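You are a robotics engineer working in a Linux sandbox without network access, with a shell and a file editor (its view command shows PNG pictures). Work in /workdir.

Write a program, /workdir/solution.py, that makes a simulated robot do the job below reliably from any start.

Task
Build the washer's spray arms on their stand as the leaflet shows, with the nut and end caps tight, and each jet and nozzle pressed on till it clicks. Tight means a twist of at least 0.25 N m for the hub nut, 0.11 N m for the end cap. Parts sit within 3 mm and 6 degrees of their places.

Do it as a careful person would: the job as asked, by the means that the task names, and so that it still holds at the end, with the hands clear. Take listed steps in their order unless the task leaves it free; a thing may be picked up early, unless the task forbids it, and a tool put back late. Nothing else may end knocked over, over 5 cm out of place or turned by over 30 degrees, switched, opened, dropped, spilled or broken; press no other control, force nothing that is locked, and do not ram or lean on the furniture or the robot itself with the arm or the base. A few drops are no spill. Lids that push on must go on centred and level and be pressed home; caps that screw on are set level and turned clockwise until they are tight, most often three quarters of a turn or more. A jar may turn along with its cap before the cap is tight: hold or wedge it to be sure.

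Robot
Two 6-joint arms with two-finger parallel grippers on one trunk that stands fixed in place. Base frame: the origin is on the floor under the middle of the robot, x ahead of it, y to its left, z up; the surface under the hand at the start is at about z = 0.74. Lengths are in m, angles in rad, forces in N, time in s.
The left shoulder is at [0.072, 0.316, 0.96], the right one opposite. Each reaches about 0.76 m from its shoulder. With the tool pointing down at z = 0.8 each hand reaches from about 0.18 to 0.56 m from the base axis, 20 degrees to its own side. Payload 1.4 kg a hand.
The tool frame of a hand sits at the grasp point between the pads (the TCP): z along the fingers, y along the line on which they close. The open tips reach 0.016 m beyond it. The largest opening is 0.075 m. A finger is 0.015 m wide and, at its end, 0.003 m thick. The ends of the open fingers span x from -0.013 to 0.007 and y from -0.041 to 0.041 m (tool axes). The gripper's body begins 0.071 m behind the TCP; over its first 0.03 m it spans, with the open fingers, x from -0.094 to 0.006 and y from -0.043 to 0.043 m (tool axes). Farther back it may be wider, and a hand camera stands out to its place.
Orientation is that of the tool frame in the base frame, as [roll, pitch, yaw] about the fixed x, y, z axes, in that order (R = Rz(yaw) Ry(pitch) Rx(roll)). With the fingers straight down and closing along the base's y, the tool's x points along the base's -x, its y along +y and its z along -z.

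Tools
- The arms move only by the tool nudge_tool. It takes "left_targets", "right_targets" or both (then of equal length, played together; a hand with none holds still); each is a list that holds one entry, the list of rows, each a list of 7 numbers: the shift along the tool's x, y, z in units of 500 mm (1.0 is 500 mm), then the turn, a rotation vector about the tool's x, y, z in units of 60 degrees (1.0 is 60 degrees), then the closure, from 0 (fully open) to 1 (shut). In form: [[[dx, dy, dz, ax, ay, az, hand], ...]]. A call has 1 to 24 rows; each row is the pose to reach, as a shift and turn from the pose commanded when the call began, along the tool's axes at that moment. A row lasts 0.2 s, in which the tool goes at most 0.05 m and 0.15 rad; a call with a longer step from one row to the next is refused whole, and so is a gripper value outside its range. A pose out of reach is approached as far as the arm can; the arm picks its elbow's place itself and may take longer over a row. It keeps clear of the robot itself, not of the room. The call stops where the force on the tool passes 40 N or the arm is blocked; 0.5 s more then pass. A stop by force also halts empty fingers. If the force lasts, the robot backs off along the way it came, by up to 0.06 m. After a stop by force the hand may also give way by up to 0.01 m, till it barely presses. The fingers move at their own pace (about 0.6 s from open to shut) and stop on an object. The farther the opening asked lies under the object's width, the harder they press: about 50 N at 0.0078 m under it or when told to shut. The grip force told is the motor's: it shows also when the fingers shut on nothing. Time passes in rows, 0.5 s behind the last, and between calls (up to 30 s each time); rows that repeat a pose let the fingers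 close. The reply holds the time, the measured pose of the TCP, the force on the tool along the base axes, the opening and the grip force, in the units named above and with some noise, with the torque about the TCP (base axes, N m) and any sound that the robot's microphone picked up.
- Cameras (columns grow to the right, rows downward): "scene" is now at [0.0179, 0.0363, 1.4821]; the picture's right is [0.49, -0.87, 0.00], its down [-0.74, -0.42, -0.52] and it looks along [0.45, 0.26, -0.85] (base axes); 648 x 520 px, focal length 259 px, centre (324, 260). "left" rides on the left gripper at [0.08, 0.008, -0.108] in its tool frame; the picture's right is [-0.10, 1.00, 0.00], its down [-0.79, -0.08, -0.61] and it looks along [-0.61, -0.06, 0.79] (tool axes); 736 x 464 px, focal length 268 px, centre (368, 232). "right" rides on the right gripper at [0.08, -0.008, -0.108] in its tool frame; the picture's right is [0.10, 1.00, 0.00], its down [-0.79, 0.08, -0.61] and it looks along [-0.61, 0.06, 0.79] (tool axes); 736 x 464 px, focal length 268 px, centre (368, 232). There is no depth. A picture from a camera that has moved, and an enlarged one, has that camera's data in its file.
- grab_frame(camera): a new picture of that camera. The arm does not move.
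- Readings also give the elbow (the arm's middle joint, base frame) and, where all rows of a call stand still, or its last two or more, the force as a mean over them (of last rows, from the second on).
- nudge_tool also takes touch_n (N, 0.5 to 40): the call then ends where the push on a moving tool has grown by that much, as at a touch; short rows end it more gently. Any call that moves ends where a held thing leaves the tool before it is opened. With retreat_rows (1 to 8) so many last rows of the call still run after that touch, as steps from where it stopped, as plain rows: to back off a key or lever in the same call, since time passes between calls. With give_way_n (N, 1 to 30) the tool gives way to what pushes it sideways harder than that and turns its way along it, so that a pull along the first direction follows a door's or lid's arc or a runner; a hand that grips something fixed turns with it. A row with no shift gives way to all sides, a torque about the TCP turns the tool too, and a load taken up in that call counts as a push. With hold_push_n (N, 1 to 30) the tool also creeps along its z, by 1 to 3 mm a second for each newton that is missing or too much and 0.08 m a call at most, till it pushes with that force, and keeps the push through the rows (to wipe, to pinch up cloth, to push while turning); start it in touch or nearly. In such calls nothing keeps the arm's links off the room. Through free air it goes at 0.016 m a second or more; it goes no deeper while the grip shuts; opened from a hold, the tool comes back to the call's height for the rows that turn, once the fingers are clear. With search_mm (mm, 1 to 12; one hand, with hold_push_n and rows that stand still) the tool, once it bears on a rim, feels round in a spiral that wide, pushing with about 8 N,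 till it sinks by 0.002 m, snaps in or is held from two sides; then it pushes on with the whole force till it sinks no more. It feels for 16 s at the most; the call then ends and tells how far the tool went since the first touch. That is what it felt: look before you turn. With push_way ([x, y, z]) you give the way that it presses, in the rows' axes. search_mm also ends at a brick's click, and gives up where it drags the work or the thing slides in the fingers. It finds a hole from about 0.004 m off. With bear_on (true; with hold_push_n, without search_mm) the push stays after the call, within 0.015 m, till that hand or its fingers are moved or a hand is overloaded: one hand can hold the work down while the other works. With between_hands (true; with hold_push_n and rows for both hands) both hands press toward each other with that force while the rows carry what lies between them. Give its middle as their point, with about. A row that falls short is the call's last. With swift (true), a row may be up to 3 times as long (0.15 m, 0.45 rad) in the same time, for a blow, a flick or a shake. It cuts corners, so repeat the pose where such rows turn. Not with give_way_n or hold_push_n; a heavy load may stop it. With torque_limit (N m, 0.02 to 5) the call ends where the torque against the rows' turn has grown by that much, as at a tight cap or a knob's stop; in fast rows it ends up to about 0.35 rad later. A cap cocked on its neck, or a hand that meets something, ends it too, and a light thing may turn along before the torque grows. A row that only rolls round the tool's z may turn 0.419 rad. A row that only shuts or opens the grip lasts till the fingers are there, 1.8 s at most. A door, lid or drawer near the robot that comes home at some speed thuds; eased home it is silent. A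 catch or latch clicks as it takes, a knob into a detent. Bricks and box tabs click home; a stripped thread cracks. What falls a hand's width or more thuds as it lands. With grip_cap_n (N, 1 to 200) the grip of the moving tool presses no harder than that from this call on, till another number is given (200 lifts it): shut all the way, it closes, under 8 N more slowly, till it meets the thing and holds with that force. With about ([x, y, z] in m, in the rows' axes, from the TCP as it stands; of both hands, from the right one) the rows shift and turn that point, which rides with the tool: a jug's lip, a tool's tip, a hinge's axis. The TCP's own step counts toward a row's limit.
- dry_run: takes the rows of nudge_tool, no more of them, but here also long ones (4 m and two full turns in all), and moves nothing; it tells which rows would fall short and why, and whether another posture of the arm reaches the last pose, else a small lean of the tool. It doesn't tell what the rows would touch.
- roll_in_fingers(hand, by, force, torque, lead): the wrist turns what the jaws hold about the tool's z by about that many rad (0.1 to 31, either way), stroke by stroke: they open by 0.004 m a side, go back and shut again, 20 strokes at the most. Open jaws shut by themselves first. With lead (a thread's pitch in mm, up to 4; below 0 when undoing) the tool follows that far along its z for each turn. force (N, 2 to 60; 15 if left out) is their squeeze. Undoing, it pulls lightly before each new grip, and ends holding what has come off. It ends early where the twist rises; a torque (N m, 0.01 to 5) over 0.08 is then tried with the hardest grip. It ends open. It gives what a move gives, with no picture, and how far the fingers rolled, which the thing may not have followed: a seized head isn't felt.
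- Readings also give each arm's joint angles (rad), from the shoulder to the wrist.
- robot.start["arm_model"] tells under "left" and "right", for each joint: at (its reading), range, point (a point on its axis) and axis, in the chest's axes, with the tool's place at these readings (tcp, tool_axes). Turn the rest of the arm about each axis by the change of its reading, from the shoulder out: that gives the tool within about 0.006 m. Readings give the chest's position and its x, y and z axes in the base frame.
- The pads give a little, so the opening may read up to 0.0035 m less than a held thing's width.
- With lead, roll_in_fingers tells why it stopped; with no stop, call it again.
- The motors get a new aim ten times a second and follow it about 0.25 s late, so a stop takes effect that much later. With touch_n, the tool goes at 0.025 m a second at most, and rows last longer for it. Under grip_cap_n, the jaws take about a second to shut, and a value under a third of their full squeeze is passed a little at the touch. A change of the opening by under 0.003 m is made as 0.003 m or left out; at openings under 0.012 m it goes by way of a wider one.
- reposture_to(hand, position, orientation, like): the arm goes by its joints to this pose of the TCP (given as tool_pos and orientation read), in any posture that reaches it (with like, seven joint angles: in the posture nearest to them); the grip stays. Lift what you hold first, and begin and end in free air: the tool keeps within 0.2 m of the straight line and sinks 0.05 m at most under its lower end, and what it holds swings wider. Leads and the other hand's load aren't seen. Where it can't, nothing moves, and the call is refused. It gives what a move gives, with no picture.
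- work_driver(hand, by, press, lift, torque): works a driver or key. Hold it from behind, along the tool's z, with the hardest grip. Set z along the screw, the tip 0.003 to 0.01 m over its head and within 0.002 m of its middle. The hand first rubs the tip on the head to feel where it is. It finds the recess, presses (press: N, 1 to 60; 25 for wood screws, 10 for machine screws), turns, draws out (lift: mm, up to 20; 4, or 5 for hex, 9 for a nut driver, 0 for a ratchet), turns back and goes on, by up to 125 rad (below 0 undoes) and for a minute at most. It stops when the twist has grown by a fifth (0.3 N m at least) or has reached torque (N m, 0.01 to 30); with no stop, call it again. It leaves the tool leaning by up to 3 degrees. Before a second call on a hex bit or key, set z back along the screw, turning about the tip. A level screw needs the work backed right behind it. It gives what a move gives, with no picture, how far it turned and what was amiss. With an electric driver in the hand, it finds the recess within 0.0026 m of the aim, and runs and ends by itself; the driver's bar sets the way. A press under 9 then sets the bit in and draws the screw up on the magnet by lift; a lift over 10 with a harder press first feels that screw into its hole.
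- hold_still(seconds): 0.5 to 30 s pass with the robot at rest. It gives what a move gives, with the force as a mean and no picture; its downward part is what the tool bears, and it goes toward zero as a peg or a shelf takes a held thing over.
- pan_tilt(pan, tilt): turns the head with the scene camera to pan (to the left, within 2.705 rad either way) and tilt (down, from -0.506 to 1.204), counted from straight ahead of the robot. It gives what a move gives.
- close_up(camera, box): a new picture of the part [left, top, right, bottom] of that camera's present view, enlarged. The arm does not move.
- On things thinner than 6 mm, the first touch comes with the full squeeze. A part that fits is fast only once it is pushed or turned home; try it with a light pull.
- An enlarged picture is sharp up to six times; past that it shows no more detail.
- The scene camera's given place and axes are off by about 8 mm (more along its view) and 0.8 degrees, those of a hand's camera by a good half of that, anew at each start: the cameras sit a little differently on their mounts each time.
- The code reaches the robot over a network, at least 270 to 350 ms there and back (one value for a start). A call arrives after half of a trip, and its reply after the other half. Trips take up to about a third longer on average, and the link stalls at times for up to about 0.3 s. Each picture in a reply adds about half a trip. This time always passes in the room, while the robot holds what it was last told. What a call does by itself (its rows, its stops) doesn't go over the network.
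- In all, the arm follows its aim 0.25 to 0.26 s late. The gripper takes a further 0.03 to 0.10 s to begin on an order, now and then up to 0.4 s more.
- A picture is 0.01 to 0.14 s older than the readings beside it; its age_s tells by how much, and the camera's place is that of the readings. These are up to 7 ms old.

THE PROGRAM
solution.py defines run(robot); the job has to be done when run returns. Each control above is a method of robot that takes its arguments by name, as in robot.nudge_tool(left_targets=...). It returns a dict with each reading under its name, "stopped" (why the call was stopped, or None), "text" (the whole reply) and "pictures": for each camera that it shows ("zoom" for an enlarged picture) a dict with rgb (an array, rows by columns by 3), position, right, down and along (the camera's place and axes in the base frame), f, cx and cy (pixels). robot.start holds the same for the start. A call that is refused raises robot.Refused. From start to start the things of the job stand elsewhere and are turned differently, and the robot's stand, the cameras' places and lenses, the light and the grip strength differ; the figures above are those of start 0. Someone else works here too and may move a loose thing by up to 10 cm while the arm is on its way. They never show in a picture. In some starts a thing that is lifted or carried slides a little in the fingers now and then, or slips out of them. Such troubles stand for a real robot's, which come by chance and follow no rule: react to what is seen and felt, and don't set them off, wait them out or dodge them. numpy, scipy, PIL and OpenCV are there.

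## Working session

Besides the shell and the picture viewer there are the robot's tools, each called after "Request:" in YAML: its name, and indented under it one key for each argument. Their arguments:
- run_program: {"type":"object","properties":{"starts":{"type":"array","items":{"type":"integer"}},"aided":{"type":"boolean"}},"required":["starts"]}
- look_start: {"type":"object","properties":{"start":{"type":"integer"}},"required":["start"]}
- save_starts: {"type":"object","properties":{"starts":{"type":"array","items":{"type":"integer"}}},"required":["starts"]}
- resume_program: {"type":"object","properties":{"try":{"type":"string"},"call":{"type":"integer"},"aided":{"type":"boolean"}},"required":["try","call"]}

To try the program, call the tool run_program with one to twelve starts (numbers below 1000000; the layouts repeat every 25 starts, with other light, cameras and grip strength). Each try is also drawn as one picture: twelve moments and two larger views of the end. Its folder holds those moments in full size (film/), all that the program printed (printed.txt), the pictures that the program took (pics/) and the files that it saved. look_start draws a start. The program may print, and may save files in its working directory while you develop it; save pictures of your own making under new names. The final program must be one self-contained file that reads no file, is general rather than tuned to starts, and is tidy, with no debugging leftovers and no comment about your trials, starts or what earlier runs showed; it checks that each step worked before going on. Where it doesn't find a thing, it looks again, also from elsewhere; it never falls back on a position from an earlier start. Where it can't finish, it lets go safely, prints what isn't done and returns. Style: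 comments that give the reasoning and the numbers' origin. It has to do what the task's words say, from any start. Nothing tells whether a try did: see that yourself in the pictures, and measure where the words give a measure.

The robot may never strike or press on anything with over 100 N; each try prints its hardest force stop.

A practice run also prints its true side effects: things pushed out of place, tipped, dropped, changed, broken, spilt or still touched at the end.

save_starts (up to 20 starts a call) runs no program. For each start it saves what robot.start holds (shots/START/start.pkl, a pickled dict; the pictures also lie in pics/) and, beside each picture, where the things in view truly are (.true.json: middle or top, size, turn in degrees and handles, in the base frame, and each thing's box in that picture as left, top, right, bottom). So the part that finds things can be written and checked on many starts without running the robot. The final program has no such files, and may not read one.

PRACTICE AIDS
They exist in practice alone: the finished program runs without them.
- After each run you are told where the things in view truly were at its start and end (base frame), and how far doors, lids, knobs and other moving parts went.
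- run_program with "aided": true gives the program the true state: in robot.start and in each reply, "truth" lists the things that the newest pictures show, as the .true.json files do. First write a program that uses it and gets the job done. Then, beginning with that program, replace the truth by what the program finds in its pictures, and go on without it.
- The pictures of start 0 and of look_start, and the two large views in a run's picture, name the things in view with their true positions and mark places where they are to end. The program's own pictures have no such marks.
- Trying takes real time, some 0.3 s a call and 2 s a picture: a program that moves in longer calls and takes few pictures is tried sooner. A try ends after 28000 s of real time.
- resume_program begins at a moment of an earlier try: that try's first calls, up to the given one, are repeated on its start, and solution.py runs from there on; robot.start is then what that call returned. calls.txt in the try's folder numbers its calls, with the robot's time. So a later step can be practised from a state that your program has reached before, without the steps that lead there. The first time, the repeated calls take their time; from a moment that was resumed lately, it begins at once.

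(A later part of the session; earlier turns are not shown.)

```bash
cd /workdir/src; cat c_parts.py g_find.py h_bench.py
```

```text
from b_vis import *
# ---------------------------------------------------------------- the kit
# Sizes are in mm, as measured in close-ups. A part's origin is the middle of its underside,
# z is its axis, and x runs along an arm or along the stand's plate.

class Kind:
    def __init__(self, name, shape, width, height, bite, tint=None, length=None, kg=0.):
        self.name, self.shape, self.tint, self.kg = name, shape, tint, kg
        self.width, self.height = width * MM, height * MM     # where the fingers take it
        self.bite = bite * MM                                 # fingertips above its underside
        self.round = length is None
        self.radius = (width if self.round else length) / 2 * MM
        self.most_tilt = np.pi if self.round else 35 * DEG     # past that the camera meets an arm's end
        self.reversible = name in ('bearing ring', 'spacer', 'thrust washer')
        self.convincing = 0.62 if self.round else 0.38      # a rating that chance edges do not reach
        self.lookalike = {'bearing ring': 0.22, 'thrust washer': 0.14, 'hub nut': 0.06, 'end cap': 0.03}.get(name, 0)
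        self.edge_count = 240 if self.round else 800
        self.points = np.vstack([piece.points for piece in shape])
        along = np.linspace(-1, 1, 15) * self.radius
        self.skin = self.points[::3] if self.round else np.array(
            [(x, y * self.width / 2, z * self.height) for x in along for y in (-1, 1) for z in (0, 1)])
        self.feet = self.points if self.round else np.vstack([self.points, np.outer(np.linspace(-1, 1, 41), [self.radius, 0, 0])])


def blade(root, root_width, tip, tip_width, corner, height, side):
    """One wing of a spray arm: tapered, with round corners, its edges filleted by 3 mm."""
    a, layers = np.linspace(0, np.pi / 2, 5), []
    for z, inset in ((0, 3), (0.9, 0.9), (3, 0), (height - 3, 0), (height - 0.9, 0.9), (height, 3)):
        r, w = corner - inset, root_width / 2 - inset
        half = np.vstack([np.c_[tip - corner + r * np.cos(a), tip_width / 2 - corner + r * np.sin(a), np.full(len(a), z)],
                          [root, w, z]])
        layers += [half, half * [1, -1, 1]]
    return Solid(np.vstack(layers) * [side, 1, 1] * MM, crease=2, weight=0.4)


def spout(x, r, bore, foot, top):
    """A nipple or a threaded neck on an arm, chamfered by 1 mm."""
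    return [lathe((r, foot), (r, top - 1.05), (r - 1.05, top), x=x, n=20), Rim(circle(bore, top, x, 20), weight=3)]


def plug(r):
    """A jet or a nozzle: a chamfered top with a small bore, a groove, and the socket underneath."""
    return [lathe((r, 0), (r, 14.6), (r - 2, 18), crease=0.7), Rim(circle(1.75, 18, n=16)),
            Rim(circle(r, 9), 0, 1, False), Rim(circle(r - 2.9 if r > 9 else r - 2.3, 0), -1, 1)]


def hoop(r, bore, height):
    return [lathe((r, 0), (r, height)), Rim(circle(bore, height), 1, 1, False), Rim(circle(bore, 0), -1, 1, False)]


JET_X, NECK_X, NOZZLE_X = (-97.9, -51.8, 51.8, 97.9), (-152, 152), (-119.1, -62.6, 62.6, 119.1)
BLUE, RED, GREEN, GOLD, DARK = (-.6, 0, .6), (.6, -.3, -.3), (-.6, .9, -.3), (.4, .2, -.6), (-1 / 3,) * 3

STAND = Kind('stand', [
    stack(oblong(100, 70, 3.5, 15), oblong(100, 70, 13.2, 15), oblong(99, 69, 14.2, 14), crease=2),
    lathe((25.2, 14.2), (25.2, 39.4)),
    stack(oblong(14, 9, 40), oblong(14, 9, 97.3), oblong(11.6, 6.6, 101.4), crease=1.2),
    lathe((4.9, 101.4), (4.9, 121), (3.6, 123), n=20, crease=2)], 18, 101, 44, length=245)
RING = Kind('bearing ring', hoop(26, 18, 8.6), 52, 8.6, 1.)
SPACER = Kind('spacer', hoop(23, 18, 19), 46, 19, 4., GREEN)
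WASHER = Kind('thrust washer', hoop(18, 5.7, 4), 36, 4, -1.5, GOLD)
NUT = Kind('hub nut', [lathe((19, 6), (19, 18.7), (17.8, 20)), lathe((10, 0), (10, 6)),
                       Rim(circle(5.3, 20), 1, 3, False), Rim(circle(5.3, 0), -1, 3, False)], 38, 20, 5.)
CAP = Kind('end cap', [lathe((14.1, 0), (14.1, 15.7), (12.8, 18.6), crease=0.8),
                       Rim(circle(10.5, 0), -1, weight=1)], 28, 18.6, 4.)
JET = Kind('jet', plug(9.5), 19, 18, 3.5, BLUE)
NOZZLE = Kind('nozzle', plug(7.6), 15.2, 18, 3.5, RED)
WASH_ARM = Kind('wash arm', sum(
    [spout(x, 5.05, 2.4, 20, 27.8) for x in JET_X] + [spout(x, 9.1, 6, 20, 29.9) for x in NECK_X],
    [stack(oblong(24, 24, 0), oblong(24, 24, 20)), Rim(oblong(14.5, 9.6, 20), blind=False),
     blade(24, 38, 170, 31, 13, 20, 1), blade(24, 38, 170, 31, 13, 20, -1)]), 48, 20, 4., length=340, kg=0.3)
RINSE_ARM = Kind('rinse arm', sum(
    [spout(x, 4.1, 1.9, 14, 21.9) for x in NOZZLE_X],
    [stack(oblong(22, 22, 0), oblong(22, 22, 14)), Rim(oblong(9.6, 14.6, 14), blind=False),
     blade(22, 24.2, 135, 19.7, 7, 14, 1), blade(22, 24.2, 135, 19.7, 7, 14, -1)]), 44, 14, 2.5, length=270, kg=0.15)


def block(x, y, a, b, top, corner=0):
    return Solid(np.vstack([oblong(a, b, z, corner) for z in (0, top)]) + [x * MM, y * MM, 0], crease=2)


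# The parts lie on and round two boards, left and right of the stand; x points toward the leaflet.
BOARD = [block(0, 0, 175, 110, 8, 12)]
BOARD_Y = (0.305, -0.305)
RESTS = ([block(x, -75, 4, 25, 18) for x in (-110, 110)],
         [block(x, 75, 4, 25, 18) for x in (-85, 85)] + [block(-40, -55, 9, 9, 18, 8)])
PEGS = ([block(x, -10, 4, 4, 13) for x in (-135, -75, -15, 45)] + [block(x, 55, 7, 7, 12, 6) for x in (-135, -70)],
        [block(x, 15, 3, 3, 13) for x in (-135, -75, -15, 45)] + [block(-40, -55, 4, 4, 24)])
LEAFLET = [block(270, 0, 75, 213, 310)]     # stands behind the gap between the boards
from f_cal import *
# ---------------------------------------------------------------- parts seen from close by

class Part:
    """A part at the pose T; `grip` is its pose in the tool while held, `seat` where it was mounted.
    It is `perched` if it stays on top of its seat and has to be taken off again."""

    def __init__(self, kind, T):
        self.kind, self.T, self.grip, self.seat, self.perched = kind, T, None, None, False

    @property
    def middle(self):
        return middle(self.kind, self.T)


def middle(kind, T):
    return apply(T, [0, 0, kind.height / 2])


def flat(z):
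    """A level ground. Grounds are functions that give the height under each point."""
    return lambda X: z


def resting(kind, R, X, ground):
    """The pose with the axes R that has its middle over X and lies on the ground. The ground is
    taken a little inside the part's rim, lest a wall beside it count."""
    T = pose(R, X - R[:, 2] * kind.height / 2)
    P = apply(T, kind.feet)
    return shift(T, (ground(X + (0.7 if kind.round else 1) * (P - X)) - P[:, 2]).max() * UP)


def attitudes(kind, R):
    """The ways that a part may have come to rest: on an end, on its side, or leaning on an edge."""
    if not kind.round:
        return [rz(heading_of(R[:, 0]) + yaw * DEG) @ rx(roll * DEG) for yaw in (-4, -2, 0, 2, 4) for roll in range(-44, 45, 22)]
    leans = ((0, 1), (22, 8), (65, 8), (90, 24), (115, 8), (158, 8), (180, 1))
    leans = leans[:2 if kind.height < 0.01 else 4] if kind.reversible else leans
    return [rz(2 * np.pi * k / n) @ ry(lean * DEG) for lean, n in leans for k in range(n)]


def leaning(T):
    """How far a part is from lying square on an end or on its side."""
    return abs((angle_between(T[:3, 2], UP) + np.pi / 4) % (np.pi / 2) - np.pi / 4)


def lowest(kind, T):
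    return apply(T, kind.points)[:, 2].min()


def squared(kind, T, ground):
    """Takes the picture's error out of the pose of a part that lies square."""
    if leaning(T) > (6 if kind.round else 2) * DEG:
        return shift(T, max(0, TABLE - lowest(kind, T)) * UP)
    lean = angle_between(T[:3, 2], UP)
    back = rotm(unit(np.cross(UP, T[:3, 2])) * (np.round(lean / (np.pi / 2)) * np.pi / 2 - lean))
    square = resting(kind, back @ T[:3, :3], middle(kind, T), ground)
    return square if abs(square[2, 3] - T[2, 3]) < 0.007 else T


def locate(view, kind, X, ground, reach, turns):
    """The rating and the pose of a part that rests within `reach` of X, turned in one of these ways."""
    grain = max(np.clip(kind.radius / 28, 0.35 * MM, MM), 0.6 * (X - view.eye) @ view.T[:3, 2] / view.f)
    search = Search(view.patch(X, kind.radius + kind.height / 2 + reach, grain), kind.tint, least=0.5 if kind.round else 0.25)
    view = view.behind(search.patch.hiders)

    def grounded(T):
        for _ in range(2):
            centre = middle(kind, T)
            height = middle(kind, resting(kind, T[:3, :3], centre, ground))[2]
            T = shift(T, view.on_level(view.project(centre), height) - centre)
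        return T

    def polished(T):
        # The readings leave the height of the ground uncertain by 3 mm.
        prior = stiffness(np.eye(3), [0.02, 0.02, 0.003], 0.15 if len(turns) > 1 else 0.03)
        T = refine([view], kind.shape, T, T, prior, grain * np.array([5, 3, 2, 1.2]), kind.tint, kind.edge_count)[0]
        return search.map(kind.shape, T, 0, kind.edge_count)[0, 0], T

    # Most parts lie square, so a leaning pose has to fit a little better to be believed.
    worth = lambda fit: fit[0] - 0.05 * (kind.round and leaning(fit[1]) > 8 * DEG)
    tries = sorted((search.best(kind.shape, resting(kind, R, X, ground), reach) for R in turns), key=worth)
    found = [polished(grounded(T)) for _, T in tries[-5:]]
    T = max(found, key=worth)[1]
    if len(turns) > 1:
        # The ways tried lie far apart, so the best one is varied once more.
        nudges = [rotm(9 * DEG * T[:3, :3] @ rz(a)[0]) for a in np.arange(6) * np.pi / 3] if kind.round else [
            rotm(a * DEG * T[:3, 0]) for a in (-10, 10)]
        found += [polished(pose(R, middle(kind, T)) @ shift(T, -middle(kind, T))) for R in nudges]
    say('      locate', kind.name, [(round(float(f[0]), 2), round(angle_between(f[1][:3, 2], UP) / DEG)) for f in found])  #DBG
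    return max(found, key=worth)
from g_find import *
# ---------------------------------------------------------------- the bench as a whole

class Seat:
    """Where a part belongs: at (x, z) on the stand or on an arm, going on over a tip at `entry`.
    It stays `catch` too high until it is screwed or pressed."""

    def __init__(self, kind, on, x, z, entry, catch=0., yaw=0):
        self.kind, self.on, self.part = kind, on, None
        self.T, self.depth, self.catch = pose(rz(yaw * DEG), np.array([x, 0, z]) * MM), (entry - z) * MM, catch * MM


def leaflet():
    """The seats in the leaflet's order."""
    column = [Seat(RING, None, 0, 40, 101), Seat(WASH_ARM, None, 0, 49, 101), Seat(SPACER, None, 0, 69, 101),
              Seat(RINSE_ARM, None, 0, 88, 101, yaw=90), Seat(WASHER, None, 0, 102, 123), Seat(NUT, None, 0, 105.5, 123, 10)]
    return (column + [Seat(CAP, column[1], x, 20, 30, 6) for x in NECK_X]
            + [Seat(JET, column[1], x, 20, 28, 5.3) for x in JET_X]
            + [Seat(NOZZLE, column[3], x, 14, 22, 5.3) for x in NOZZLE_X])


STUD_TOP = 0.123


def level(T):
    return pose(rz(heading_of(T[:3, 0])), [*T[:2, 3], TABLE])


class Bench:
    """What is known of the table: the stand, the boards and their frame, the parts and their seats."""

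    def __init__(self, stand, frame, boards):
        self.stand, self.frame, self.boards = Part(STAND, stand), frame, boards
        self.parts, self.seats = [], leaflet()
        self.reserved, self.letdowns = [], []       # room to keep free; parts that were not where they seemed
        self.fixtures = [TRUNK, (LEAFLET, frame)]
        self.fixed = Relief(np.full(CELLS, TABLE, np.float32), self.fixtures).heights

    def on_table(self, X, border):
        """The table reaches 0.66 m to each side of the boards' middle, and over 0.4 m along them."""
        return np.all(np.abs(apply(inv(self.frame), X)[..., :2]) < np.array([0.42, 0.66]) - border, -1)

    def loose(self, kind=None):
        return [p for p in self.parts if p.seat is None and p.grip is None and kind in (None, p.kind)]

    def missing(self):
        """The kinds of the parts whose place is not known."""
        kinds = [seat.kind for seat in self.seats]
        for part in self.parts:
            kinds.remove(part.kind)
        return kinds

    def place_of(self, seat, stand=None):
        """A seat's pose in the base frame; for None, the stand's."""
        if seat is None:
            return self.stand.T if stand is None else stand
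        return self.place_of(seat.on, stand) @ seat.T

    def note(self, seat, T):
        """Notes where a mounted arm was seen, which has some play on the post, or else the stand."""
        if seat is None:
            self.stand.T = level(T)
        else:
            self.stand.T = level(pose(self.stand.T[:3, :3], T[:3, 3]))
            seat.T = pose(rz(heading_of(T[:3, 0]) - heading_of(self.stand.T[:3, 0])), seat.T[:3, 3])

    def assembly(self, *but, around=None):
        """The stand and what is on it; `around` gives a seat and the pose in which its carrier was seen."""
        stand = self.stand.T if around is None else around[1] @ inv(self.place_of(around[0].on, np.eye(4)))
        mounted = [(s.kind.shape, self.place_of(s, stand)) for s in self.seats if s.part and s.part not in but]
        return mounted + ([] if self.stand in but else [(STAND.shape, stand)])

    def relief(self, *but, more=()):
        boards = [(BOARD + rests + pegs, T) for rests, pegs, T in zip(RESTS, PEGS, self.boards)]
        parts = [(p.kind.shape, p.T) for p in self.loose() if p not in but]
        return Relief(self.fixed, boards + self.assembly(*but) + parts + list(more))

    def ground(self, kind):
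        """What a part of this kind may lie on. Only the arms and the washer have rests."""
        rested = kind is WASHER or not kind.round
        things = [(BOARD + rests * rested, T) for rests, T in zip(RESTS, self.boards)] + [(STAND.shape[:1], self.stand.T)]
        relief = Relief(np.full(CELLS, TABLE, np.float32), things)
        return lambda X: relief.height(X, None if kind.round else 1)


# ---------------------------------------------------------------- planning a part's way

MOVE = 3.       # each pick and put costs as much as this much awkwardness


def free_spots(bench, part, count, apart):
    """Places on the bare table that leave the hand room. Two in three are easy to reach for one
    hand, the others for both."""
    relief = bench.relief(part, more=bench.reserved)
    x, y = (a.ravel() for a in np.meshgrid(np.arange(0.06, 0.62, 0.02), np.arange(-0.8, 0.9, 0.02)))
    X = np.c_[x, y, np.full(len(x), TABLE)]
    around = lambda r: relief.height(X[:, None] + circle(r / MM, 0, n=12), 3).max(1) - TABLE
    reach = np.array([norm((X - shoulder(side))[:, :2]) for side in SIDES.values()])
    cost = 20 * around(0.05) + 8 * around(0.1) + 2 * norm(X - part.middle)
    cost[(np.maximum(around(0), around(min(part.kind.radius, 0.03))) > MM) | ~bench.on_table(X, 0.1)] = np.inf
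    spots = []
    while len(spots) < count and np.isfinite(cost.min()):
        needed = reach.max(0) if len(spots) % 3 == 2 else reach.min(0)
        spots.append(X[np.argmin(cost + ((needed - 0.36) / 0.1) ** 2)])
        cost[norm(X - spots[-1]) < apart] = np.inf
    return spots


def places_for(bench, part, turns):
    """Poses in which the part could be laid on the table, turned in one of these ways."""
    kind, relief = part.kind, bench.relief(part, more=bench.reserved)
    spots = free_spots(bench, part, *((6, 0.09) if kind.round else (45, 0.05)))
    poses = [resting(kind, R, X, flat(TABLE)) for X in spots for R in turns]
    return [T for T in poses if relief.height(apply(T, kind.skin), 2).max() < TABLE + MM
            and bench.on_table(apply(T, kind.skin), 0.02).all()]


def lay_downs(bench, part):
    """Poses in which the part could be laid down on its way."""
    turns = [np.eye(3)]
    if not part.kind.round:
        turns = [rz(a) for a in np.arange(8) * np.pi / 8]
    elif part.T[2, 2] < 0.7:
        turns += [rx(np.pi)] + [rz(a) @ ry(np.pi / 2) for a in np.arange(8) * np.pi / 4]
    return places_for(bench, part, turns)


def mounting_stances(arm, bench, seat, relief, whim):
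    """As `stances`, for a part on its seat. The hand camera has to see the seat past the part."""
    T = bench.place_of(seat)
    tip = T[:3, 3] + seat.depth * UP

    def extra(arm, P):
        high = shift(P, (seat.depth + GAP) * UP)
        eyes = apply(high, [arm.lens[:3, 3]])[:, 0]
        cost = 4. * ~in_sight(relief, eyes, tip) + (whim(arm, P) if whim else 0)
        return np.where(leeway(arm.side, arm.roughly(high)) > 0.08, cost, np.inf)

    cost, P, roomy = stances(arm, seat.kind, T, relief, extra)
    cost += ((TILTS - 5 * DEG) / (20 * DEG)) ** 2
    allowed = (TILTS > -16 * DEG) & (TILTS < 41 * DEG)
    return np.where(allowed, cost, np.inf), P, roomy


GAP = 0.03      # a part hovers this far over its seat's tip, so that the camera sees both


def next_move(arms, bench, part, seat, whim=None):
    """The first leg of the cheapest way of the part to its seat, or, without one, to any free
    spot. Gives the arm, its stance for the pick and the put, and the pose to lay the part down
    in (None for the seat itself). `whim` adds to the cost of each pose, to vary a second try."""
    kind, relief = part.kind, bench.relief(part)
    picks = [stances(arm, kind, part.T, relief, whim) for arm in arms]

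    def best(picks, puts, slants):
        """A part may be let go slanting by a few steps of tilt; it falls on its face then."""
        options = []
        for arm, pick, put in zip(arms, picks, puts):
            for slant in slants:
                total = pick[0] + np.roll(put[0], -slant) + 0.3 * slant ** 2 + MOVE
                i = total.argmin()
                j = (i + slant) % len(TILTS)
                options.append((total[i], arm, (pick[1][i], pick[2][i]), (put[1][j], put[2][j])))
        return min(options, key=lambda option: option[0])

    mounts = seat and [mounting_stances(arm, bench, seat, relief, whim) for arm in arms]
    options = [best(picks, mounts, (0,)) + (None,)] if seat else []
    if (not options or options[0][0] > 2 * MOVE + 3) and any(np.isfinite(pick[0]).any() for pick in picks):
        poses = lay_downs(bench, part)
        stops = [[stances(arm, kind, T, relief) for arm in arms] for T in poses]
        slants = range(-3, 4) if kind.round else range(-2, 3)
        rest = np.array([best(stop, mounts, (0,))[0] if seat else MOVE * (1 - T[2, 2]) for stop, T in zip(stops, poses)])
        if seat and len(poses) and part.T[2, 2] < 0.7:
            table = np.array([[stance[0] for stance in stop] for stop in stops])
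            eased = np.min([np.roll(table, -s, 2) + 0.3 * s ** 2 for s in slants], 0)
            legs = (table[:, None] + eased[None]).min((2, 3)) + MOVE
            for _ in range(3):
                rest = np.minimum(rest, (legs + rest).min(1))
        for stop, T, left in zip(stops, poses, rest):
            leg = best(picks, stop, slants)
            options.append((leg[0] + left,) + leg[1:] + (T,))
    choice = min(options, key=lambda option: option[0], default=(np.inf,))
    if not np.isfinite(choice[0]):
        raise OutOfReach('found no way for the %s from where it lies' % kind.name)
    say('   plan', kind.name, round(choice[0], 1), choice[1].hand, 'tilts', [round(angle_between(s[0][:3, 2], -UP) / DEG) for s in choice[2:4]], 'roomy', choice[2][1], choice[3][1], 'to', None if choice[4] is None else (choice[4][:3, 3], choice[4][:3, 2]))  #DBG
    return choice[1:]


def shoulder_distance(X):
    return np.min([norm((X - shoulder(side))[..., :2]) for side in SIDES.values()], 0)


def handy(bench):
    """Whether a hand can point straight down at the nut and at each cap."""
    return all(shoulder_distance(bench.place_of(s)[:3, 3]) < 0.44 for s in bench.seats if s.kind in (NUT, CAP))


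def plan_stand(arms, bench):
    """The nut and the caps need a hand that points straight down, which it does only within
    0.44 m of its shoulder. Gives the arm, its grip on the post, and the stand's poses on the
    way to a place where all seats are that near."""
    start, plate = bench.stand.T, oblong(100, 70, 0, 15)
    plate = np.vstack([plate, (plate + np.roll(plate, 1, 0)) / 2])
    x, y, yaw = (a.ravel() for a in np.meshgrid(np.arange(0.24, 0.5, 0.01), np.arange(-0.2, 0.21, 0.02) + start[1, 3],
                                                np.arange(-40, 41, 5) * DEG))
    goals = pose(rz(yaw) @ start[:3, :3], np.c_[x, y, np.full(len(x), TABLE)])
    # The fingers can turn the stand only while it slides, by about 3 rad a metre.
    length = norm(goals[:, :3, 3] - start[:3, 3])
    cost = np.where(np.abs(yaw) < 3 * length, 2 * yaw ** 2 + 2 * length, np.inf)
    for seat in bench.seats[5:]:
        X = bench.place_of(seat, goals)[:, :3, 3]
        cost += ((shoulder_distance(X) - 0.3) / (0.14 if seat.kind in (NUT, CAP) else 0.2)) ** 6
        cost += (np.maximum(0, FRONT + 0.09 - X[:, 0]) / 0.03) ** 2
    ways = pose(rz(yaw[:, None] * SHARES) @ start[:3, :3],
                start[:3, 3] + (goals[:, None, :3, 3] - start[:3, 3]) * SHARES[:, None])
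    relief = bench.relief(*bench.loose(), bench.stand)
    cost[relief.height(apply(ways[:, 2:], plate), 2).max((1, 2)) > TABLE + MM] = np.inf
    for part in bench.loose():
        cost += (1. if part.kind.round else 4.) * in_the_way(part, ways)
    for way in ways[np.argsort(cost)[:min(200, np.isfinite(cost).sum())]]:
        options = []
        for arm, quarter, tilt in itertools.product(arms, range(4), np.arange(0, 50, 5) * DEG):
            grip = pose(rz(quarter * np.pi / 2)) @ grip_pose(STAND, tilt)
            options.append((effort(arm, way @ grip, relief, 0.018, 0.05).max() + tilt + quarter % 2, arm, grip))
        total, arm, grip = min(options, key=lambda option: option[0])
        if total < 5:
            return arm, grip, way
    raise Trouble('found no place for the stand within reach')


SHARES = np.linspace(0, 1, 9)


def in_the_way(part, ways):
    """Whether a part lies in the plate's path, or where the arms will hang over it."""
    X = apply(part.T, part.kind.skin if not part.kind.round else [[0, 0, 0]])
    size = part.kind.width / 2 if part.kind.round else 0
    local = np.abs(apply(inv(ways), X))[..., :2] - size
    within = lambda local, a, b: np.all(local < (a, b), -1).any(-1)
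    return within(local, 0.125, 0.095).any(-1) | within(local[..., -1, :, :], 0.2, 0.06) | within(local[..., -1, :, :], 0.05, 0.165)
```

```bash
cd /workdir/src; cat i_hands.py l_job.py
```

```text
from h_bench import *
# ---------------------------------------------------------------- taking and laying down

HOVER = 0.055
PARK = np.array([1.2, -0.5, 1.3, 1.2, 0, 0])        # folded at the robot's side, out of the head's view


def fold(arm, relief):
    travel(arm, arm.true_pose(PARK * [arm.side, 1, 1, 1, 1, 1], 0), relief, rest=0)
    arm.parked = True


def park(arm, bench):
    if not arm.parked:
        fold(arm, bench.relief())


def wake(arm, bench):
    """Only one arm is over the table at a time."""
    park(arm.other, bench)
    if arm.parked:
        arm.restate()       # a stop of the other arm resets this one's command, too
        arm.parked = False


def go(arm, goal, bench, rest=3):
    wake(arm, bench)
    travel(arm, goal, bench.relief(), rest)


def span_of(kind, reach):
    return min(2 * (kind.radius + reach) + kind.height, 0.4)


def refit_surroundings(view, bench, part):
    """The fingers pass within millimetres of boards and neighbours, so those are measured in the
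    same picture as the part."""
    for i, T in enumerate(bench.boards):
        if np.all(np.abs(apply(inv(T), part.middle)[:2]) < (0.175 + 0.05, 0.11 + 0.05)):
            prior = stiffness(np.eye(3), [0.004, 0.004, 0.002], [0.002, 0.002, 0.01])
            behind = view.behind(view.hiders + [(p.kind.shape, p.T) for p in bench.loose()])
            seen, share, _ = refine([behind], BOARD, T, T, prior, np.array([8, 6, 4, 2.5, 1.5]) * MM, DARK, 1500)
            say('      board', i, round(share, 2), mmdeg(diff(seen, T)))  #DBG
            if share > 0.6:
                bench.boards[i] = level(seen)
    for other in bench.loose():
        if other is not part and other.kind.round and norm(other.middle - part.middle) < 0.04 + other.kind.radius + part.kind.width / 2:
            rating, T = locate(view, other.kind, other.middle, flat(lowest(other.kind, other.T)), 0.008, [other.T[:3, :3]])
            if rating > other.kind.convincing:
                other.T = shift(other.T, (middle(other.kind, T) - other.middle) * [1, 1, 0])


def inspect(arms, bench, part):
    """Finds how a part lies, from close by; if need be from a second side."""
    kind, relief = part.kind, bench.relief()
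    arm = min(arms, key=lambda arm: norm(part.middle - shoulder(arm.side)))
    places = viewpoints(arm, part.middle + kind.height / 2 * UP, relief, 0.19 if kind.round else 0.24)
    others = [P for P in places if angle_between(P[:3, 0], places[0][:3, 0]) > 0.7]
    for place, reach in zip(places[:1] + others[:1], (0.016, 0.03)):
        go(arm, place, bench)
        view = arm.look(part.middle, max(0.13, span_of(kind, reach + 0.005)), bench.assembly())
        refit_surroundings(view, bench, part)
        ground = bench.ground(kind)
        rating, T = locate(view, kind, part.middle, ground, reach, attitudes(kind, part.T[:3, :3]))
        say('   inspect', kind.name, round(rating, 2), mmdeg(middle(kind, T) - part.middle), T[:3, 2], 'ground', round(lowest(kind, T), 4))  #DBG
        show(view, [(kind.shape, T)] + [(BOARD + r + p, B) for r, p, B in zip(RESTS, PEGS, bench.boards)], 'inspect %s %.2f' % (kind.name, rating), count=kind.edge_count * 3); keep(view, 'inspect', kind=kind, pose=T)  #DBG
        if rating > kind.convincing + kind.lookalike / 2:
            part.T = squared(kind, T, ground)
            return
    bench.letdowns.append((kind, part.middle))
    raise Trouble('the %s is not where it was' % kind.name)


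def see_grip(arm, view=None):
    """Measures how the part sits between the fingers. The pads centre and square it, but it may
    lie anywhere along them, and may swivel."""
    part, T = arm.held, arm.T
    kind, expected = part.kind, T @ part.grip
    view = view or arm.look(middle(kind, expected), span_of(kind, 0.012))
    grain = np.clip(kind.radius / 28, 0.3 * MM, MM)
    search = Search(view.patch(middle(kind, expected), min(kind.radius, 0.12) + 0.022, grain), kind.tint)
    start = search.best(kind.shape, expected, 0.008)[1]
    prior = stiffness(T[:3, :3], [0.004, 0.002, 0.004], [0.03, 0.1, 0.03])
    seen, share, H = refine([view], kind.shape, start, expected, prior, np.array([2, 1.3, 0.8, 0.5, 0.35]) * MM, kind.tint, 2 * kind.edge_count)
    rating = search.map(kind.shape, seen, 0, kind.edge_count)[0, 0]
    say('   grip', kind.name, round(rating, 2), round(share, 2), 'change', mmdeg(diff(inv(T) @ seen, part.grip)), 'middle', mmdeg(middle(kind, inv(T) @ seen)), 'sd', mmdeg(np.sqrt(np.diag(np.linalg.inv(H)))), 'width', arm.width)  #DBG
    show(view, [(kind.shape, seen)], 'grip %s %.2f' % (kind.name, rating), count=kind.edge_count * 3); keep(view, 'grip', kind=kind, pose=seen, tool=T, width=arm.width)  #DBG
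    if arm.width < kind.width - 0.005 or rating < kind.convincing - 0.15 and share < 0.5:
        raise Trouble('the %s is no longer in the fingers' % kind.name)
    part.grip = inv(T) @ seen


def approach(arm, bench, part, goal):
    """Hovers over the part for a last look. Gives the goal, moved along with the part."""
    kind = part.kind
    go(arm, raised(arm, goal, HOVER), bench)
    view = arm.look(part.middle, span_of(kind, 0.016), bench.assembly())
    rating, T = locate(view, kind, part.middle, flat(lowest(kind, part.T)), 0.012, [part.T[:3, :3]])
    say('   hover', kind.name, round(rating, 2), mmdeg(diff(T, part.T)))  #DBG
    show(view, [(kind.shape, T)], 'hover %s %.2f' % (kind.name, rating), count=kind.edge_count * 3); keep(view, 'hover', kind=kind, pose=T)  #DBG
    if rating < kind.convincing - 0.1:
        raise Trouble('the %s has been moved' % kind.name)
    goal = shift(goal, middle(kind, T) - part.middle) if kind.round else T @ inv(part.T) @ goal
    part.T = T
    return within_reach(arm, goal)


def pick(arm, bench, part, stance, slack=0.002):
    """Takes the part; the fingers may stay `slack` wider than it is."""
    kind, (goal, roomy) = part.kind, stance
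    arm.jaws(opening(kind, roomy))
    goal = approach(arm, bench, part, goal)
    arm.line(raised(arm, goal, 0.03), raised(arm, goal, 0.006))
    arm.poise(goal, TIP, 1.3 * MM, kind.round and abs(part.T[2, 2]) > 0.9)
    high = arm.dip(goal, TIP)
    grip = inv(arm.T) @ part.T
    if high < 0.007:
        arm.jaws(0)
    say('   shut', arm.width, arm.reply[arm.hand + '_finger_force'], mmdeg(diff(arm.T, goal)))  #DBG
    if high >= 0.007 or not -0.004 < arm.width - kind.width < slack:
        arm.jaws(opening(kind, roomy))
        arm.line(raised(arm, arm.T, HOVER))
        bench.letdowns.append((kind, part.middle))
        raise Trouble('the fingers missed the %s' % kind.name)
    part.grip, part.perched, arm.held = shift(grip, [0, -middle(kind, grip)[1], 0]), False, part
    arm.line(raised(arm, arm.T, 0.04), rest=3)


def let_go(arm, roomy, rise=0.04):
    part = arm.held
    part.T = arm.T @ part.grip
    arm.jaws(max(opening(part.kind, roomy), min(arm.width + 0.01, OPEN)))
    arm.held = part.grip = None
    arm.line(raised(arm, arm.T, rise), rest=1)


def lay(arm, goal, X, roomy):
    """Lets the held part down on the table at X, with the hand turned as in `goal`."""
    part = arm.held
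    # Aiming 1.5 mm too low costs under a newton, and spares the part a fall.
    down = resting(part.kind, (goal @ part.grip)[:3, :3], X, flat(TABLE - 1.5 * MM))
    goal = within_reach(arm, down @ inv(part.grip))
    arm.line(raised(arm, goal, 0.02), raised(arm, goal, 0.008))
    arm.dip(goal, TIP)
    say('   put', mmdeg(diff(arm.T, goal)))  #DBG
    let_go(arm, roomy)


def put(arm, bench, stance, T):
    part, (goal, roomy) = arm.held, stance
    go(arm, raised(arm, goal, 0.04), bench)
    see_grip(arm)
    lay(arm, goal, middle(part.kind, T), roomy)
    part.T = resting(part.kind, T[:3, :3], part.middle, flat(TABLE))


def set_down(arm, bench):
    """Lays the held part on a free spot, leaning as it does now."""
    part = arm.held
    part.T = arm.T @ part.grip
    poses = places_for(bench, part, [rz(a) @ part.T[:3, :3] for a in np.arange(0, 360, 20) * DEG])
    goals = np.reshape(poses, (-1, 4, 4)) @ inv(part.grip)
    cost = effort(arm, shift(goals, 0.004 * UP), bench.relief(), arm.width, opening(part.kind, True))
    cost += 3 * norm(goals[:, :3, 3] - arm.T[:3, 3])
    if not np.isfinite(cost).any():
        raise Trouble('found no place to lay the %s down' % part.kind.name)
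    best = cost.argmin()
    go(arm, raised(arm, goals[best], 0.04), bench)
    lay(arm, goals[best], middle(part.kind, poses[best]), True)


def hand_poses(arm, X, rolls):
    """Poses with the fingertips at X, from all the sides and slants that may come into question."""
    heading, tilt, roll = (a.ravel() for a in np.meshgrid(np.arange(-90, 91, 7.5), np.arange(-10, 73, 2), rolls))
    R = pointing(heading_of(X - shoulder(arm.side)) + heading * DEG, tilt * DEG) @ rz(roll * DEG)
    return pose(R, X - R @ TIP)


def snatch(arms, bench, part):
    """Takes a part by any grip that holds, such as end to end, and lays it down nearer.
    Gives whether there was such a grip."""
    kind, relief, options = part.kind, bench.relief(part), []
    diagonal = np.hypot(kind.width, kind.height)
    for arm in arms:
        P = hand_poses(arm, part.middle + MM * UP, [0])
        askew = np.sin(2 * angle_between(P[:, :3, 1], part.T[:3, 2])) ** 2
        cost = effort(arm, P, relief, kind.width, opening(kind, True)) + askew + np.abs(P[:, 2, 0])
        options.append((cost.min(), arm, P[cost.argmin()]))
    cost, arm, goal = min(options, key=lambda option: option[0])
    if np.isfinite(cost):
        pick(arm, bench, part, (goal, True), diagonal + 0.002 - kind.width)
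        set_down(arm, bench)
    return np.isfinite(cost)


def rake(arms, bench, part):
    """Draws a part some centimetres nearer, or away from its neighbours, with the shut fingers
    on the far edge of its top. On its side the hand reaches 3 cm farther than it can grip."""
    kind, relief, options = part.kind, bench.relief(part), []
    rim = apply(part.T, kind.points)
    for arm, angle in itertools.product(arms, np.arange(-180, 180, 22.5) * DEG):
        way = rz(angle) @ unit((shoulder(arm.side) - part.middle) * [1, 1, 0])
        path = part.middle + np.arange(1, 11)[:, None] * 0.005 * way
        clear = relief.height(path[:, None] + circle(kind.width / 2 / MM, 0, n=8), 0).max(1) < rim[:, 2].min() + 0.003
        length = 0.005 * np.argmin(np.r_[clear & bench.on_table(path, 0.05), False])
        X = np.r_[(part.middle - way * kind.width * 0.6)[:2], rim[:, 2].max()]
        P = hand_poses(arm, X, [-90, 0, 90])
        P = shift(P, (X[2] - apply(P, finger_points(0, 0)[0])[..., 2].min(1))[:, None] * UP)
        cost = sum(effort(arm, shift(P, d - 0.004 * UP), relief, 0, 0, upright=False) for d in (0, length * way))
        cost += 2 * P[:, :3, 2] @ way + 2 * angle ** 2 + 100 * (0.05 - length)
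        if length > 0.015:
            options.append((cost.min(), arm, P[cost.argmin()], length * way))
    cost, arm, goal, stroke = min(options, key=lambda option: option[0], default=(np.inf, None, None, None))
    if not np.isfinite(cost):
        raise Trouble('no hand can get at the %s' % kind.name)
    say('   rake', round(cost, 1), arm.hand, mmdeg(stroke), 'tilt', round(angle_between(goal[:3, 2], -UP) / DEG), goal[:3, 0])  #DBG
    arm.jaws(0)
    goal = approach(arm, bench, part, goal)
    arm.line(raised(arm, goal, 0.025), raised(arm, goal, 0.006))
    arm.settle(goal, TIP, 2 * MM)
    arm.line(shift(goal, -0.004 * UP), shift(goal, stroke - 0.005 * UP), step=0.005)
    say('   raked', mmdeg(diff(arm.T, goal)))  #DBG
    arm.line(raised(arm, arm.T, 0.04))
    part.T = shift(part.T, 0.7 * stroke)


def drag_stand(arm, bench, grip, way):
    """Slides the stand along the table by its post."""
    arm.jaws(0.05)
    go(arm, raised(arm, bench.stand.T @ grip, 0.1), bench)
    T = see_stand(arm, bench)
    goal = T @ grip
    arm.line(raised(arm, goal, 0.06), goal)
    arm.settle(goal, TIP, 2 * MM)
    arm.jaws(0)
    say('   post', arm.width, mmdeg(diff(arm.T, goal)))  #DBG
    if arm.width > 0.012:
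        grip = inv(T) @ arm.T
        # The first steps only bend the soft joints, till they pull with the 20 N that it takes.
        path = steps(T, shift(way[-1], (T[2, 3] - TABLE) * UP), 0.02, 0.07)
        for P in path[:1] + path + path[-1:]:
            arm.strain(P @ grip)
            say('   dragged', mmdeg(diff(arm.T, P @ grip)), arm.reply[arm.hand + '_force'], arm.width)  #DBG
        arm.relax()
        bench.stand.T = level(arm.T @ inv(grip))
    arm.jaws(0.05)
    arm.line(raised(arm, arm.T, 0.1), rest=3)
    bench.stand.T = level(see_stand(arm, bench))


def see_stand(arm, bench):
    view = arm.look(bench.stand.T[:3, 3] + 0.03 * UP, 0.26, bench.assembly(bench.stand))
    seen = sight_stand(view, bench.stand.T, 0.025, 31 * DEG)
    show(view, [(STAND.shape, seen[0] if seen else bench.stand.T)], 'stand', count=1500)  #DBG
    if not seen:
        raise Trouble('the stand is not where it was')
    return seen[0]
from k_survey import *
# ---------------------------------------------------------------- the job

class Job:
    def __init__(self, robot):
        self.robot, self.bench, self.done = robot, None, 0
        self.arms = [Arm(robot, hand) for hand in SIDES]
        self.arms[0].other, self.arms[1].other = self.arms[::-1]
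        self.head, self.dice, self.setbacks = Head(robot, self.arms), np.random.default_rng(0), 0

    def persist(self, step, *arguments, tries=7):
        """Takes a step; after a setback it frees the hands, looks again and starts the step anew."""
        for self.setbacks in range(tries):
            try:
                if self.setbacks:
                    self.recover()
                return step(*arguments)
            except (Trouble, self.robot.Refused) as trouble:
                print('Setback:', trouble)
                say('SETBACK', trouble, [(f.name, f.lineno) for f in traceback.extract_tb(trouble.__traceback__)][1:]); checkpoint(self, 'setback')  #DBG
        raise Trouble('too many setbacks')

    def free_hands(self):
        for arm in self.arms:
            if not arm.parked:
                arm.restate()
                if arm.held and arm.width > arm.held.kind.width - 0.005:
                    set_down(arm, self.bench)
                if arm.held:
                    arm.held.grip = arm.held = None
                if arm.closure > 0.97:
                    arm.jaws(arm.width + 0.016)

    def recover(self):
        self.free_hands()
        if self.bench:
            survey(self.head, self.bench, 0.03 * (self.setbacks - 1))

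    def look_round(self):
        # Nothing on the table that the arms start over is taller than the stand's 0.125 m.
        for arm in self.arms:
            fold(arm, Relief(np.full(CELLS, TABLE + 0.125, np.float32), []))
        self.bench = first_look(self.head)

    def calibrate(self, arm):
        bench = self.bench
        arm.errors, arm.sightings = arm.USUAL.copy(), []
        wake(arm, bench)
        calibrate(arm, bench.stand.T, bench.relief())
        park(arm, bench)
        views = [self.head.view(), self.head.view(apply(bench.stand.T, oblong(200, 200, 0)))]
        if see_stand_from_afar(self.head, bench, views) > 0.008:
            raise Trouble('the stand was moved while the %s arm took its bearings' % arm.hand)

    def whim(self, arm, poses):
        return self.dice.uniform(0, 1.5 * min(self.setbacks, 2), len(poses))

    def fetch(self, part, seat):
        """Lays the part down and takes it anew as often as it needs to be turned over, handed
        over or drawn nearer. Gives the arm that holds it and its stance at the seat; without
        a seat, it leaves the part on a free spot."""
        arms, bench = self.arms, self.bench
        for _ in range(9):
            if not part.perched:
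                inspect(arms, bench, part)
            try:
                arm, take, give, T = next_move(arms, bench, part, seat, self.whim)
            except OutOfReach:
                if not (part.kind.round and snatch(arms, bench, part)):
                    rake(arms, bench, part)
                continue
            pick(arm, bench, part, take)
            see_grip(arm)
            if T is None:
                return arm, give
            put(arm, bench, give, T)
            if seat is None:
                return
        raise Trouble('the %s does not come to lie right' % part.kind.name)

    def place_stand(self):
        """Slides the stand to where the hands can work on it, after clearing its way."""
        arms, bench = self.arms, self.bench
        search(arms, bench)
        for drags_left in (2, 1, 0):
            arm, grip, way = plan_stand(arms, bench) if drags_left and not handy(bench) else (None, None, bench.stand.T[None])
            bench.reserved = [(STAND.shape[:1], T) for T in way]
            bench.reserved += [(s.kind.shape, bench.place_of(s, way[-1])) for s in bench.seats if not s.kind.round]
            for part in bench.loose():
                if in_the_way(part, way):
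                    self.fetch(part, None)
            if arm is None:
                return
            drag_stand(arm, bench, grip, way)

    def look_at(self, seat):
        """A part that has slipped from the fingers may have fallen on to its seat."""
        arms, bench = self.arms, self.bench
        part = Part(seat.kind, bench.place_of(seat))
        arm = min(arms, key=lambda arm: norm(part.middle - shoulder(arm.side)))
        for place in viewpoints(arm, part.middle + seat.depth * UP, bench.relief(), 0.19)[:1]:
            go(arm, place, bench)
            part.T, off = see_mounted(arm, bench, seat, None, 0.6)
            if part.T is not None:
                bench.parts.append(part)
                part.perched = seat.kind in (JET, NOZZLE) or off[2] > seat.catch + 0.004
                if not part.perched:
                    part.seat, seat.part = seat, part

    def fill(self, seat):
        arms, bench, kind = self.arms, self.bench, seat.kind
        if seat.part is None and self.setbacks and kind in bench.missing():
            self.look_at(seat)
            search(arms, bench)
        if seat.part is None:
            if not bench.loose(kind):
                raise Trouble('found no %s' % kind.name)
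            X = bench.place_of(seat)[:3, 3]
            part = min(bench.loose(kind), key=lambda p: norm(p.middle - X) - p.perched + self.dice.uniform(0, 0.3 * self.setbacks))
            arm, stance = self.fetch(part, seat)
            carrier = mount(arm, bench, seat, stance, self.dice)
            if not seat.catch:
                check(arm, bench, seat, carrier, 0.004 + 0.001 * self.setbacks)
        if kind in (NUT, CAP):
            tighten(arms, bench, seat)

    def work(self):
        for seat in self.bench.seats[self.done:]:
            say('---- seat', self.done, seat.kind.name)  #DBG
            self.persist(self.fill, seat)
            self.done += 1
            checkpoint(self, seat.kind.name)  #DBG

    def prepare(self):
        self.persist(self.look_round, tries=2)
        for arm in self.arms:
            self.persist(self.calibrate, arm, tries=3)
        checkpoint(self, 'calibrated')  #DBG
        self.persist(self.place_stand)
        checkpoint(self, 'placed')  #DBG

    def withdraw(self):
        self.free_hands()
        for arm in self.arms if self.bench else ():
            park(arm, self.bench)
```

```bash
cd /workdir/src; cat j_mount.py
```

```text
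from i_hands import *
# ---------------------------------------------------------------- seats seen from close by

def see_seat(arm, bench, seat, before=None):
    """The pose of what carries the seat (the stand or an arm), as this arm sees it from where it
    is now, and a close-up. The longest thing in view tells the distance, the close-up the rest."""
    guide = seat.on or next((s for s in bench.seats[3::-2] if s.part and s is not seat), None)
    carried = inv(bench.place_of(guide)) @ bench.place_of(seat.on)
    expected = bench.place_of(seat.on) if before is None else before
    held = [(arm.held.kind.shape, arm.T @ arm.held.grip)] if arm.held else []
    tip = (expected @ seat.T)[:3, 3] + seat.depth * UP
    wide = arm.look(tip, 0.22)
    close = arm.look((tip + arm.T[:3, 3]) / 2, 0.05 + 2 * min(seat.kind.radius, 0.03))
    fingers = wide.hiders

    def hide_all_but(thing, carrier):
        wide.hiders = close.hiders = fingers + held + bench.assembly(thing, around=(seat, carrier))

    thing = guide.part if guide else bench.stand
    hide_all_but(thing, expected)
    shape, T = thing.kind.shape, expected @ inv(carried)
    search = Search(wide.patch(tip, 0.15, 0.8 * MM))
    swings, depths = ((-4, -2, 0, 2, 4), (-0.005, 0, 0.005)) if before is None else ((-1.5, 0, 1.5), (0,))
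    tries = sorted((search.best(shape, moved(T, np.r_[wide.T[:3, 2] * d, UP * a * DEG]), 0.014 if before is None else 0.006, 900)
                    for a in swings for d in depths), key=lambda t: -t[0])
    prior = stiffness(np.eye(3), 0.004, [0.012, 0.012, 0.03])
    fits = []
    for _, start in tries[:3]:
        hide_all_but(thing, start @ carried)
        T = refine([wide], shape, start, start, prior, np.array([3, 2, 1.5]) * MM, None, 1200)[0]
        fits.append(refine([wide, close], shape, T, start, prior, np.array([1.5, 1, 0.7, 0.5]) * MM, None, 1200))
        if fits[-1][1] > 0.75:
            break
    T, share, H = max(fits, key=lambda fit: fit[1])
    carrier = T @ carried
    say('   guide', [round(t[0], 2) for t in tries[:3]], [round(f[1], 2) for f in fits], mmdeg(diff(carrier @ seat.T, expected @ seat.T)), 'sd', mmdeg(np.sqrt(np.diag(np.linalg.inv(H)))))  #DBG
    if share < 0.45:
        for v in (wide, close): show(v, [(shape, T)], 'badseat', count=2000)  #DBG
        raise Trouble('the stand is not where it was')
    if guide and seat.on is None and not bench.seats[5].part:
        # An arm has half a millimetre and two degrees of play on the post.
        first = carrier  #DBG
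        hide_all_but(bench.stand, carrier)
        prior = stiffness(np.eye(3), 0.0004, [0.001, 0.001, 0.03])
        carrier, share, H = refine([wide, close], STAND.shape, carrier, carrier, prior, np.array([3, 2, 1.2, 0.7]) * MM, None, 1200)
        say('   post', round(share, 2), mmdeg(diff(carrier @ seat.T, first @ seat.T)))  #DBG
    for v in (wide, close): show(v, [(shape, T), ((seat.on.kind if seat.on else STAND).shape, carrier)] + held, 'seat %.2f' % share, count=2000); keep(v, 'seat%d' % (v is close), kind=seat.kind, pose=carrier, tool=arm.T, width=arm.width, seat=seat.T, held=arm.held and arm.held.kind, grip=arm.held and arm.held.grip)  #DBG
    bench.note(guide, T)
    close.hiders = fingers
    return carrier, close


def see_mounted(arm, bench, seat, carrier=None, convincing=0.3):
    """The pose of the seat's part as this arm sees it, and how far that is from the seat."""
    kind = seat.kind
    carrier, close = see_seat(arm, bench, seat, carrier)
    close.hiders = close.hiders + bench.assembly(seat.part, around=(seat, carrier))
    home = carrier @ seat.T
    grain = np.clip(kind.radius / 28, 0.3 * MM, MM)
    search = Search(close.patch(middle(kind, home), min(kind.radius, 0.12) + 0.025, grain), kind.tint)
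    heights = np.arange(-3, 14) * MM
    ratings = [search.map(kind.shape, shift(home, z * UP), 1, kind.edge_count).max() for z in heights]
    start = shift(home, heights[np.argmax(ratings)] * UP)
    prior = stiffness(np.eye(3), [0.001, 0.001, 0.004], 0.03)
    T, share, _ = refine([close], kind.shape, start, start, prior, np.array([1.5, 1, 0.7, 0.5]) * MM, kind.tint, 2 * kind.edge_count)
    rating = search.map(kind.shape, T, 0, kind.edge_count)[0, 0]
    off = diff(inv(carrier) @ T, seat.T)
    say('   mounted', kind.name, round(rating, 2), round(share, 2), mmdeg(off), np.round(ratings, 2))  #DBG
    show(close, [(kind.shape, T)], 'mounted %s %.2f' % (kind.name, rating), count=kind.edge_count * 3); keep(close, 'mounted', kind=kind, pose=T, carrier=carrier, seat=seat.T)  #DBG
    return (T, off) if rating > convincing else (None, None)


# ---------------------------------------------------------------- mounting

def tool_on(seat, carrier, part, near):
    """The tool's pose, as like `near` as can be, that has the part on its seat."""
    T, now = carrier @ seat.T, (near @ part.grip)[:3, :3]
    if part.kind.round:
        axis = np.cross(now[:, 2], T[:3, 2])
        R = rotm(unit(axis) * angle_between(now[:, 2], T[:3, 2])) @ now
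    else:
        R = T[:3, :3] @ rz(np.pi * (now[:, 0] @ T[:3, 0] < 0))
    return pose(R, T[:3, 3]) @ inv(part.grip)


def line_up(arm, bench, seat, near, aside):
    """Brings the part to just over its seat's tip. Gives the tool's pose for the seated part."""
    part = arm.held
    tall = STUD_TOP - seat.T[2, 3] if seat.on is None else seat.depth
    hover = tall + GAP * (0.6 if tall > seat.depth + MM else 1)
    go(arm, raised(arm, tool_on(seat, bench.place_of(seat.on), part, near), hover), bench)
    carrier = see_seat(arm, bench, seat)[0]
    see_grip(arm)
    goal = tool_on(seat, carrier, part, near)
    arm.line(shift(goal, (tall + 0.014) * UP), shift(goal, (seat.depth + 0.008) * UP))
    arm.poise(shift(goal, seat.depth * UP), part.grip[:3, 3], 2 * MM, part.kind.round)
    carrier = see_seat(arm, bench, seat, carrier)[0]
    goal = shift(tool_on(seat, carrier, part, near), aside)
    arm.poise(shift(goal, (seat.depth - MM) * UP), part.grip[:3, 3], 0.7 * MM, part.kind.round)
    return goal, carrier


def lower(arm, seat, goal):
    """Lets the part down over the tip. Gives whether it went on, rather than on top or beside."""
    point = arm.held.grip[:3, 3]
    off = lambda: apply(arm.T, point) - apply(goal, point)
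    arm.dip(shift(goal, max(seat.depth - 0.01, 0) * UP), point)
    say('   entered', mmdeg(off()), arm.reply[arm.hand + '_force'], arm.width)  #DBG
    if seat.catch:
        return off()[2] < (seat.depth + seat.catch) / 2 + 0.3 * MM and norm(off()[:2]) < 3.5 * MM
    if off()[2] > seat.depth - 0.005:
        return False
    arm.line(goal, step=0.008)
    arm.dip(goal, point)
    say('   lowered', mmdeg(off()), arm.reply[arm.hand + '_force'], arm.width)  #DBG
    return off()[2] < 0.008 and norm(off()[:2]) < 5 * MM


def press(arm):
    """Pushes the held plug home, no harder than it takes (5 to about 25 N)."""
    clicks = arm.clicks
    for newtons in (5, 9, 13, 17, 21, 26, 31):
        if arm.clicks == clicks:
            arm.bear(newtons, arm.held.grip[:3, 3])
            say('      bear', newtons, mmdeg((arm.T @ arm.held.grip)[:3, 3]), arm.reply[arm.hand + '_force'], arm.width)  #DBG


def mount(arm, bench, seat, stance, dice):
    """Sets the held part on its seat, and presses it till it clicks if it is a plug. Gives the
    pose in which the seat's carrier was seen."""
    part, (near, roomy) = arm.held, stance
    for attempt in range(3):
        # A second try is aimed a little aside, lest the same small error of sight spoil it too.
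        goal, carrier = line_up(arm, bench, seat, near, attempt * dice.normal(0, 0.4 * MM, 3) * [1, 1, 0])
        clicks = arm.clicks
        done = lower(arm, seat, goal)
        if part.kind in (JET, NOZZLE):
            if done and arm.clicks == clicks:
                press(arm)
            done = arm.clicks > clicks
        if arm.width < part.kind.width - 0.005:
            raise Trouble('the %s is no longer in the fingers' % part.kind.name)
        arm.relax()
        if done:
            part.seat, seat.part = seat, part
            let_go(arm, roomy)
            return carrier
        say('   NOT ON', attempt); show(arm.look(apply(arm.T, TIP), 0.08), [], 'noton')  #DBG
        arm.line(shift(goal, (seat.depth + 0.012) * UP))
    raise Trouble('the %s does not go on' % part.kind.name)


def check(arm, bench, seat, carrier, slack):
    """Gives the pose of the seat's part, which must be on its seat and at most `slack` too high.
    If it is not, it counts as loose again."""
    part = seat.part
    T, off = see_mounted(arm, bench, seat, carrier)
    if T is None or off[2] > slack or norm(off[:2]) > 0.003:
        part.seat = seat.part = None
        if T is not None:
            part.T, part.perched = T, True
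        raise Trouble('the %s does not sit right' % part.kind.name)
    return T


# ---------------------------------------------------------------- screwing

def turning_stance(arm, X, kind, relief):
    """The longest range through which the hand can roll while it points straight down at X,
    and its pose in the middle of that range."""
    spins = np.arange(-180, 180, 5) * DEG
    P = pose(pointing(heading_of(X - shoulder(arm.side)) + spins), X + TIP)
    free = np.isfinite(effort(arm, P, relief, kind.width, opening(kind, True)))
    runs = [list(run) for ok, run in itertools.groupby(range(len(P)), free.__getitem__) if ok]
    run = max(runs, key=len, default=[0])
    return (len(run) - 1) * 5 * DEG, P[run[len(run) // 2]]


def screwed(T, angle, pitch):
    """The pose turned clockwise about the upright through it, and down the thread."""
    return pose(rz(-angle) @ T[:3, :3], T[:3, 3] - angle / (2 * np.pi) * pitch * UP)


def tighten(arms, bench, seat):
    """Screws the nut or a cap on in strokes of half a turn, until two strokes in a row end at
    a twist well above the one that counts as tight."""
    kind = seat.kind
    pitch, twist, bite = (1.5 * MM, 0.4, 8 * MM) if kind is NUT else (2 * MM, 0.25, 5 * MM)
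    X, relief = apply(bench.place_of(seat), [0, 0, seat.catch + bite]), bench.relief(seat.part)
    room, goal, arm = max(((*turning_stance(arm, X, kind, relief), arm) for arm in arms), key=lambda t: t[0])
    stroke = min(room - 0.15, 3.1)
    say('   tighten', arm.hand, round(room / DEG))  #DBG
    if stroke < 0.5:
        raise Trouble('no hand can turn the %s' % kind.name)
    arm.jaws(opening(kind, True))
    go(arm, raised(arm, goal, 0.045), bench)
    T = check(arm, bench, seat, None, seat.depth + 0.004)
    goal = shift(goal, apply(T, [0, 0, bite]) - X)
    arm.line(shift(goal, 0.02 * UP), shift(goal, 0.002 * UP))
    arc = lambda T, a, b, pitch: [arm.angles(screwed(T, x, pitch)) for x in np.linspace(a, b, int(abs(b - a) / 0.14) + 2)[1:]]
    at, turned, stops = 0., 0., 0
    while stops < 2:
        if turned / (2 * np.pi) * pitch > seat.catch + 0.008:
            raise Trouble('the %s does not get tight' % kind.name)
        sunk = shift(goal, -min(turned / (2 * np.pi) * pitch, seat.catch) * UP)
        start = screwed(sunk, -stroke / 2, 0)
        arm.follow(arc(sunk, at, -stroke / 2, 0))
        arm.dip(start, TIP, 1)
        arm.settle(start, TIP, 1.5 * MM, True)
        arm.jaws(0)
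        if not -0.004 < arm.width - kind.width < 0.002:
            raise Trouble('the fingers missed the %s' % kind.name)
        start = arm.T
        free = arm.follow(arc(start, 0, stroke, pitch), 1, torque_limit=twist)
        angle = (1 - diff(arm.T, start)[5]) % (2 * np.pi) - 1
        say('      stroke', round(angle / DEG), free, mmdeg(arm.T[:3, 3] - sunk[:3, 3]), arm.reply[arm.hand + '_force'], arm.reply[arm.hand + '_torque'], arm.width)  #DBG
        at, turned = angle - stroke / 2, turned + angle
        stops = 0 if free else stops + 1 if angle < 0.6 else 1
        arm.jaws(opening(kind, True))
    arm.line(raised(arm, arm.T, 0.04), rest=3)
    T, off = see_mounted(arm, bench, seat)
    say('   tight', round(turned / 2 / np.pi, 2), 'turns')  #DBG
    if T is None or off[2] > 0.0045:
        raise Trouble('the %s is stuck before it is home' % kind.name)
```

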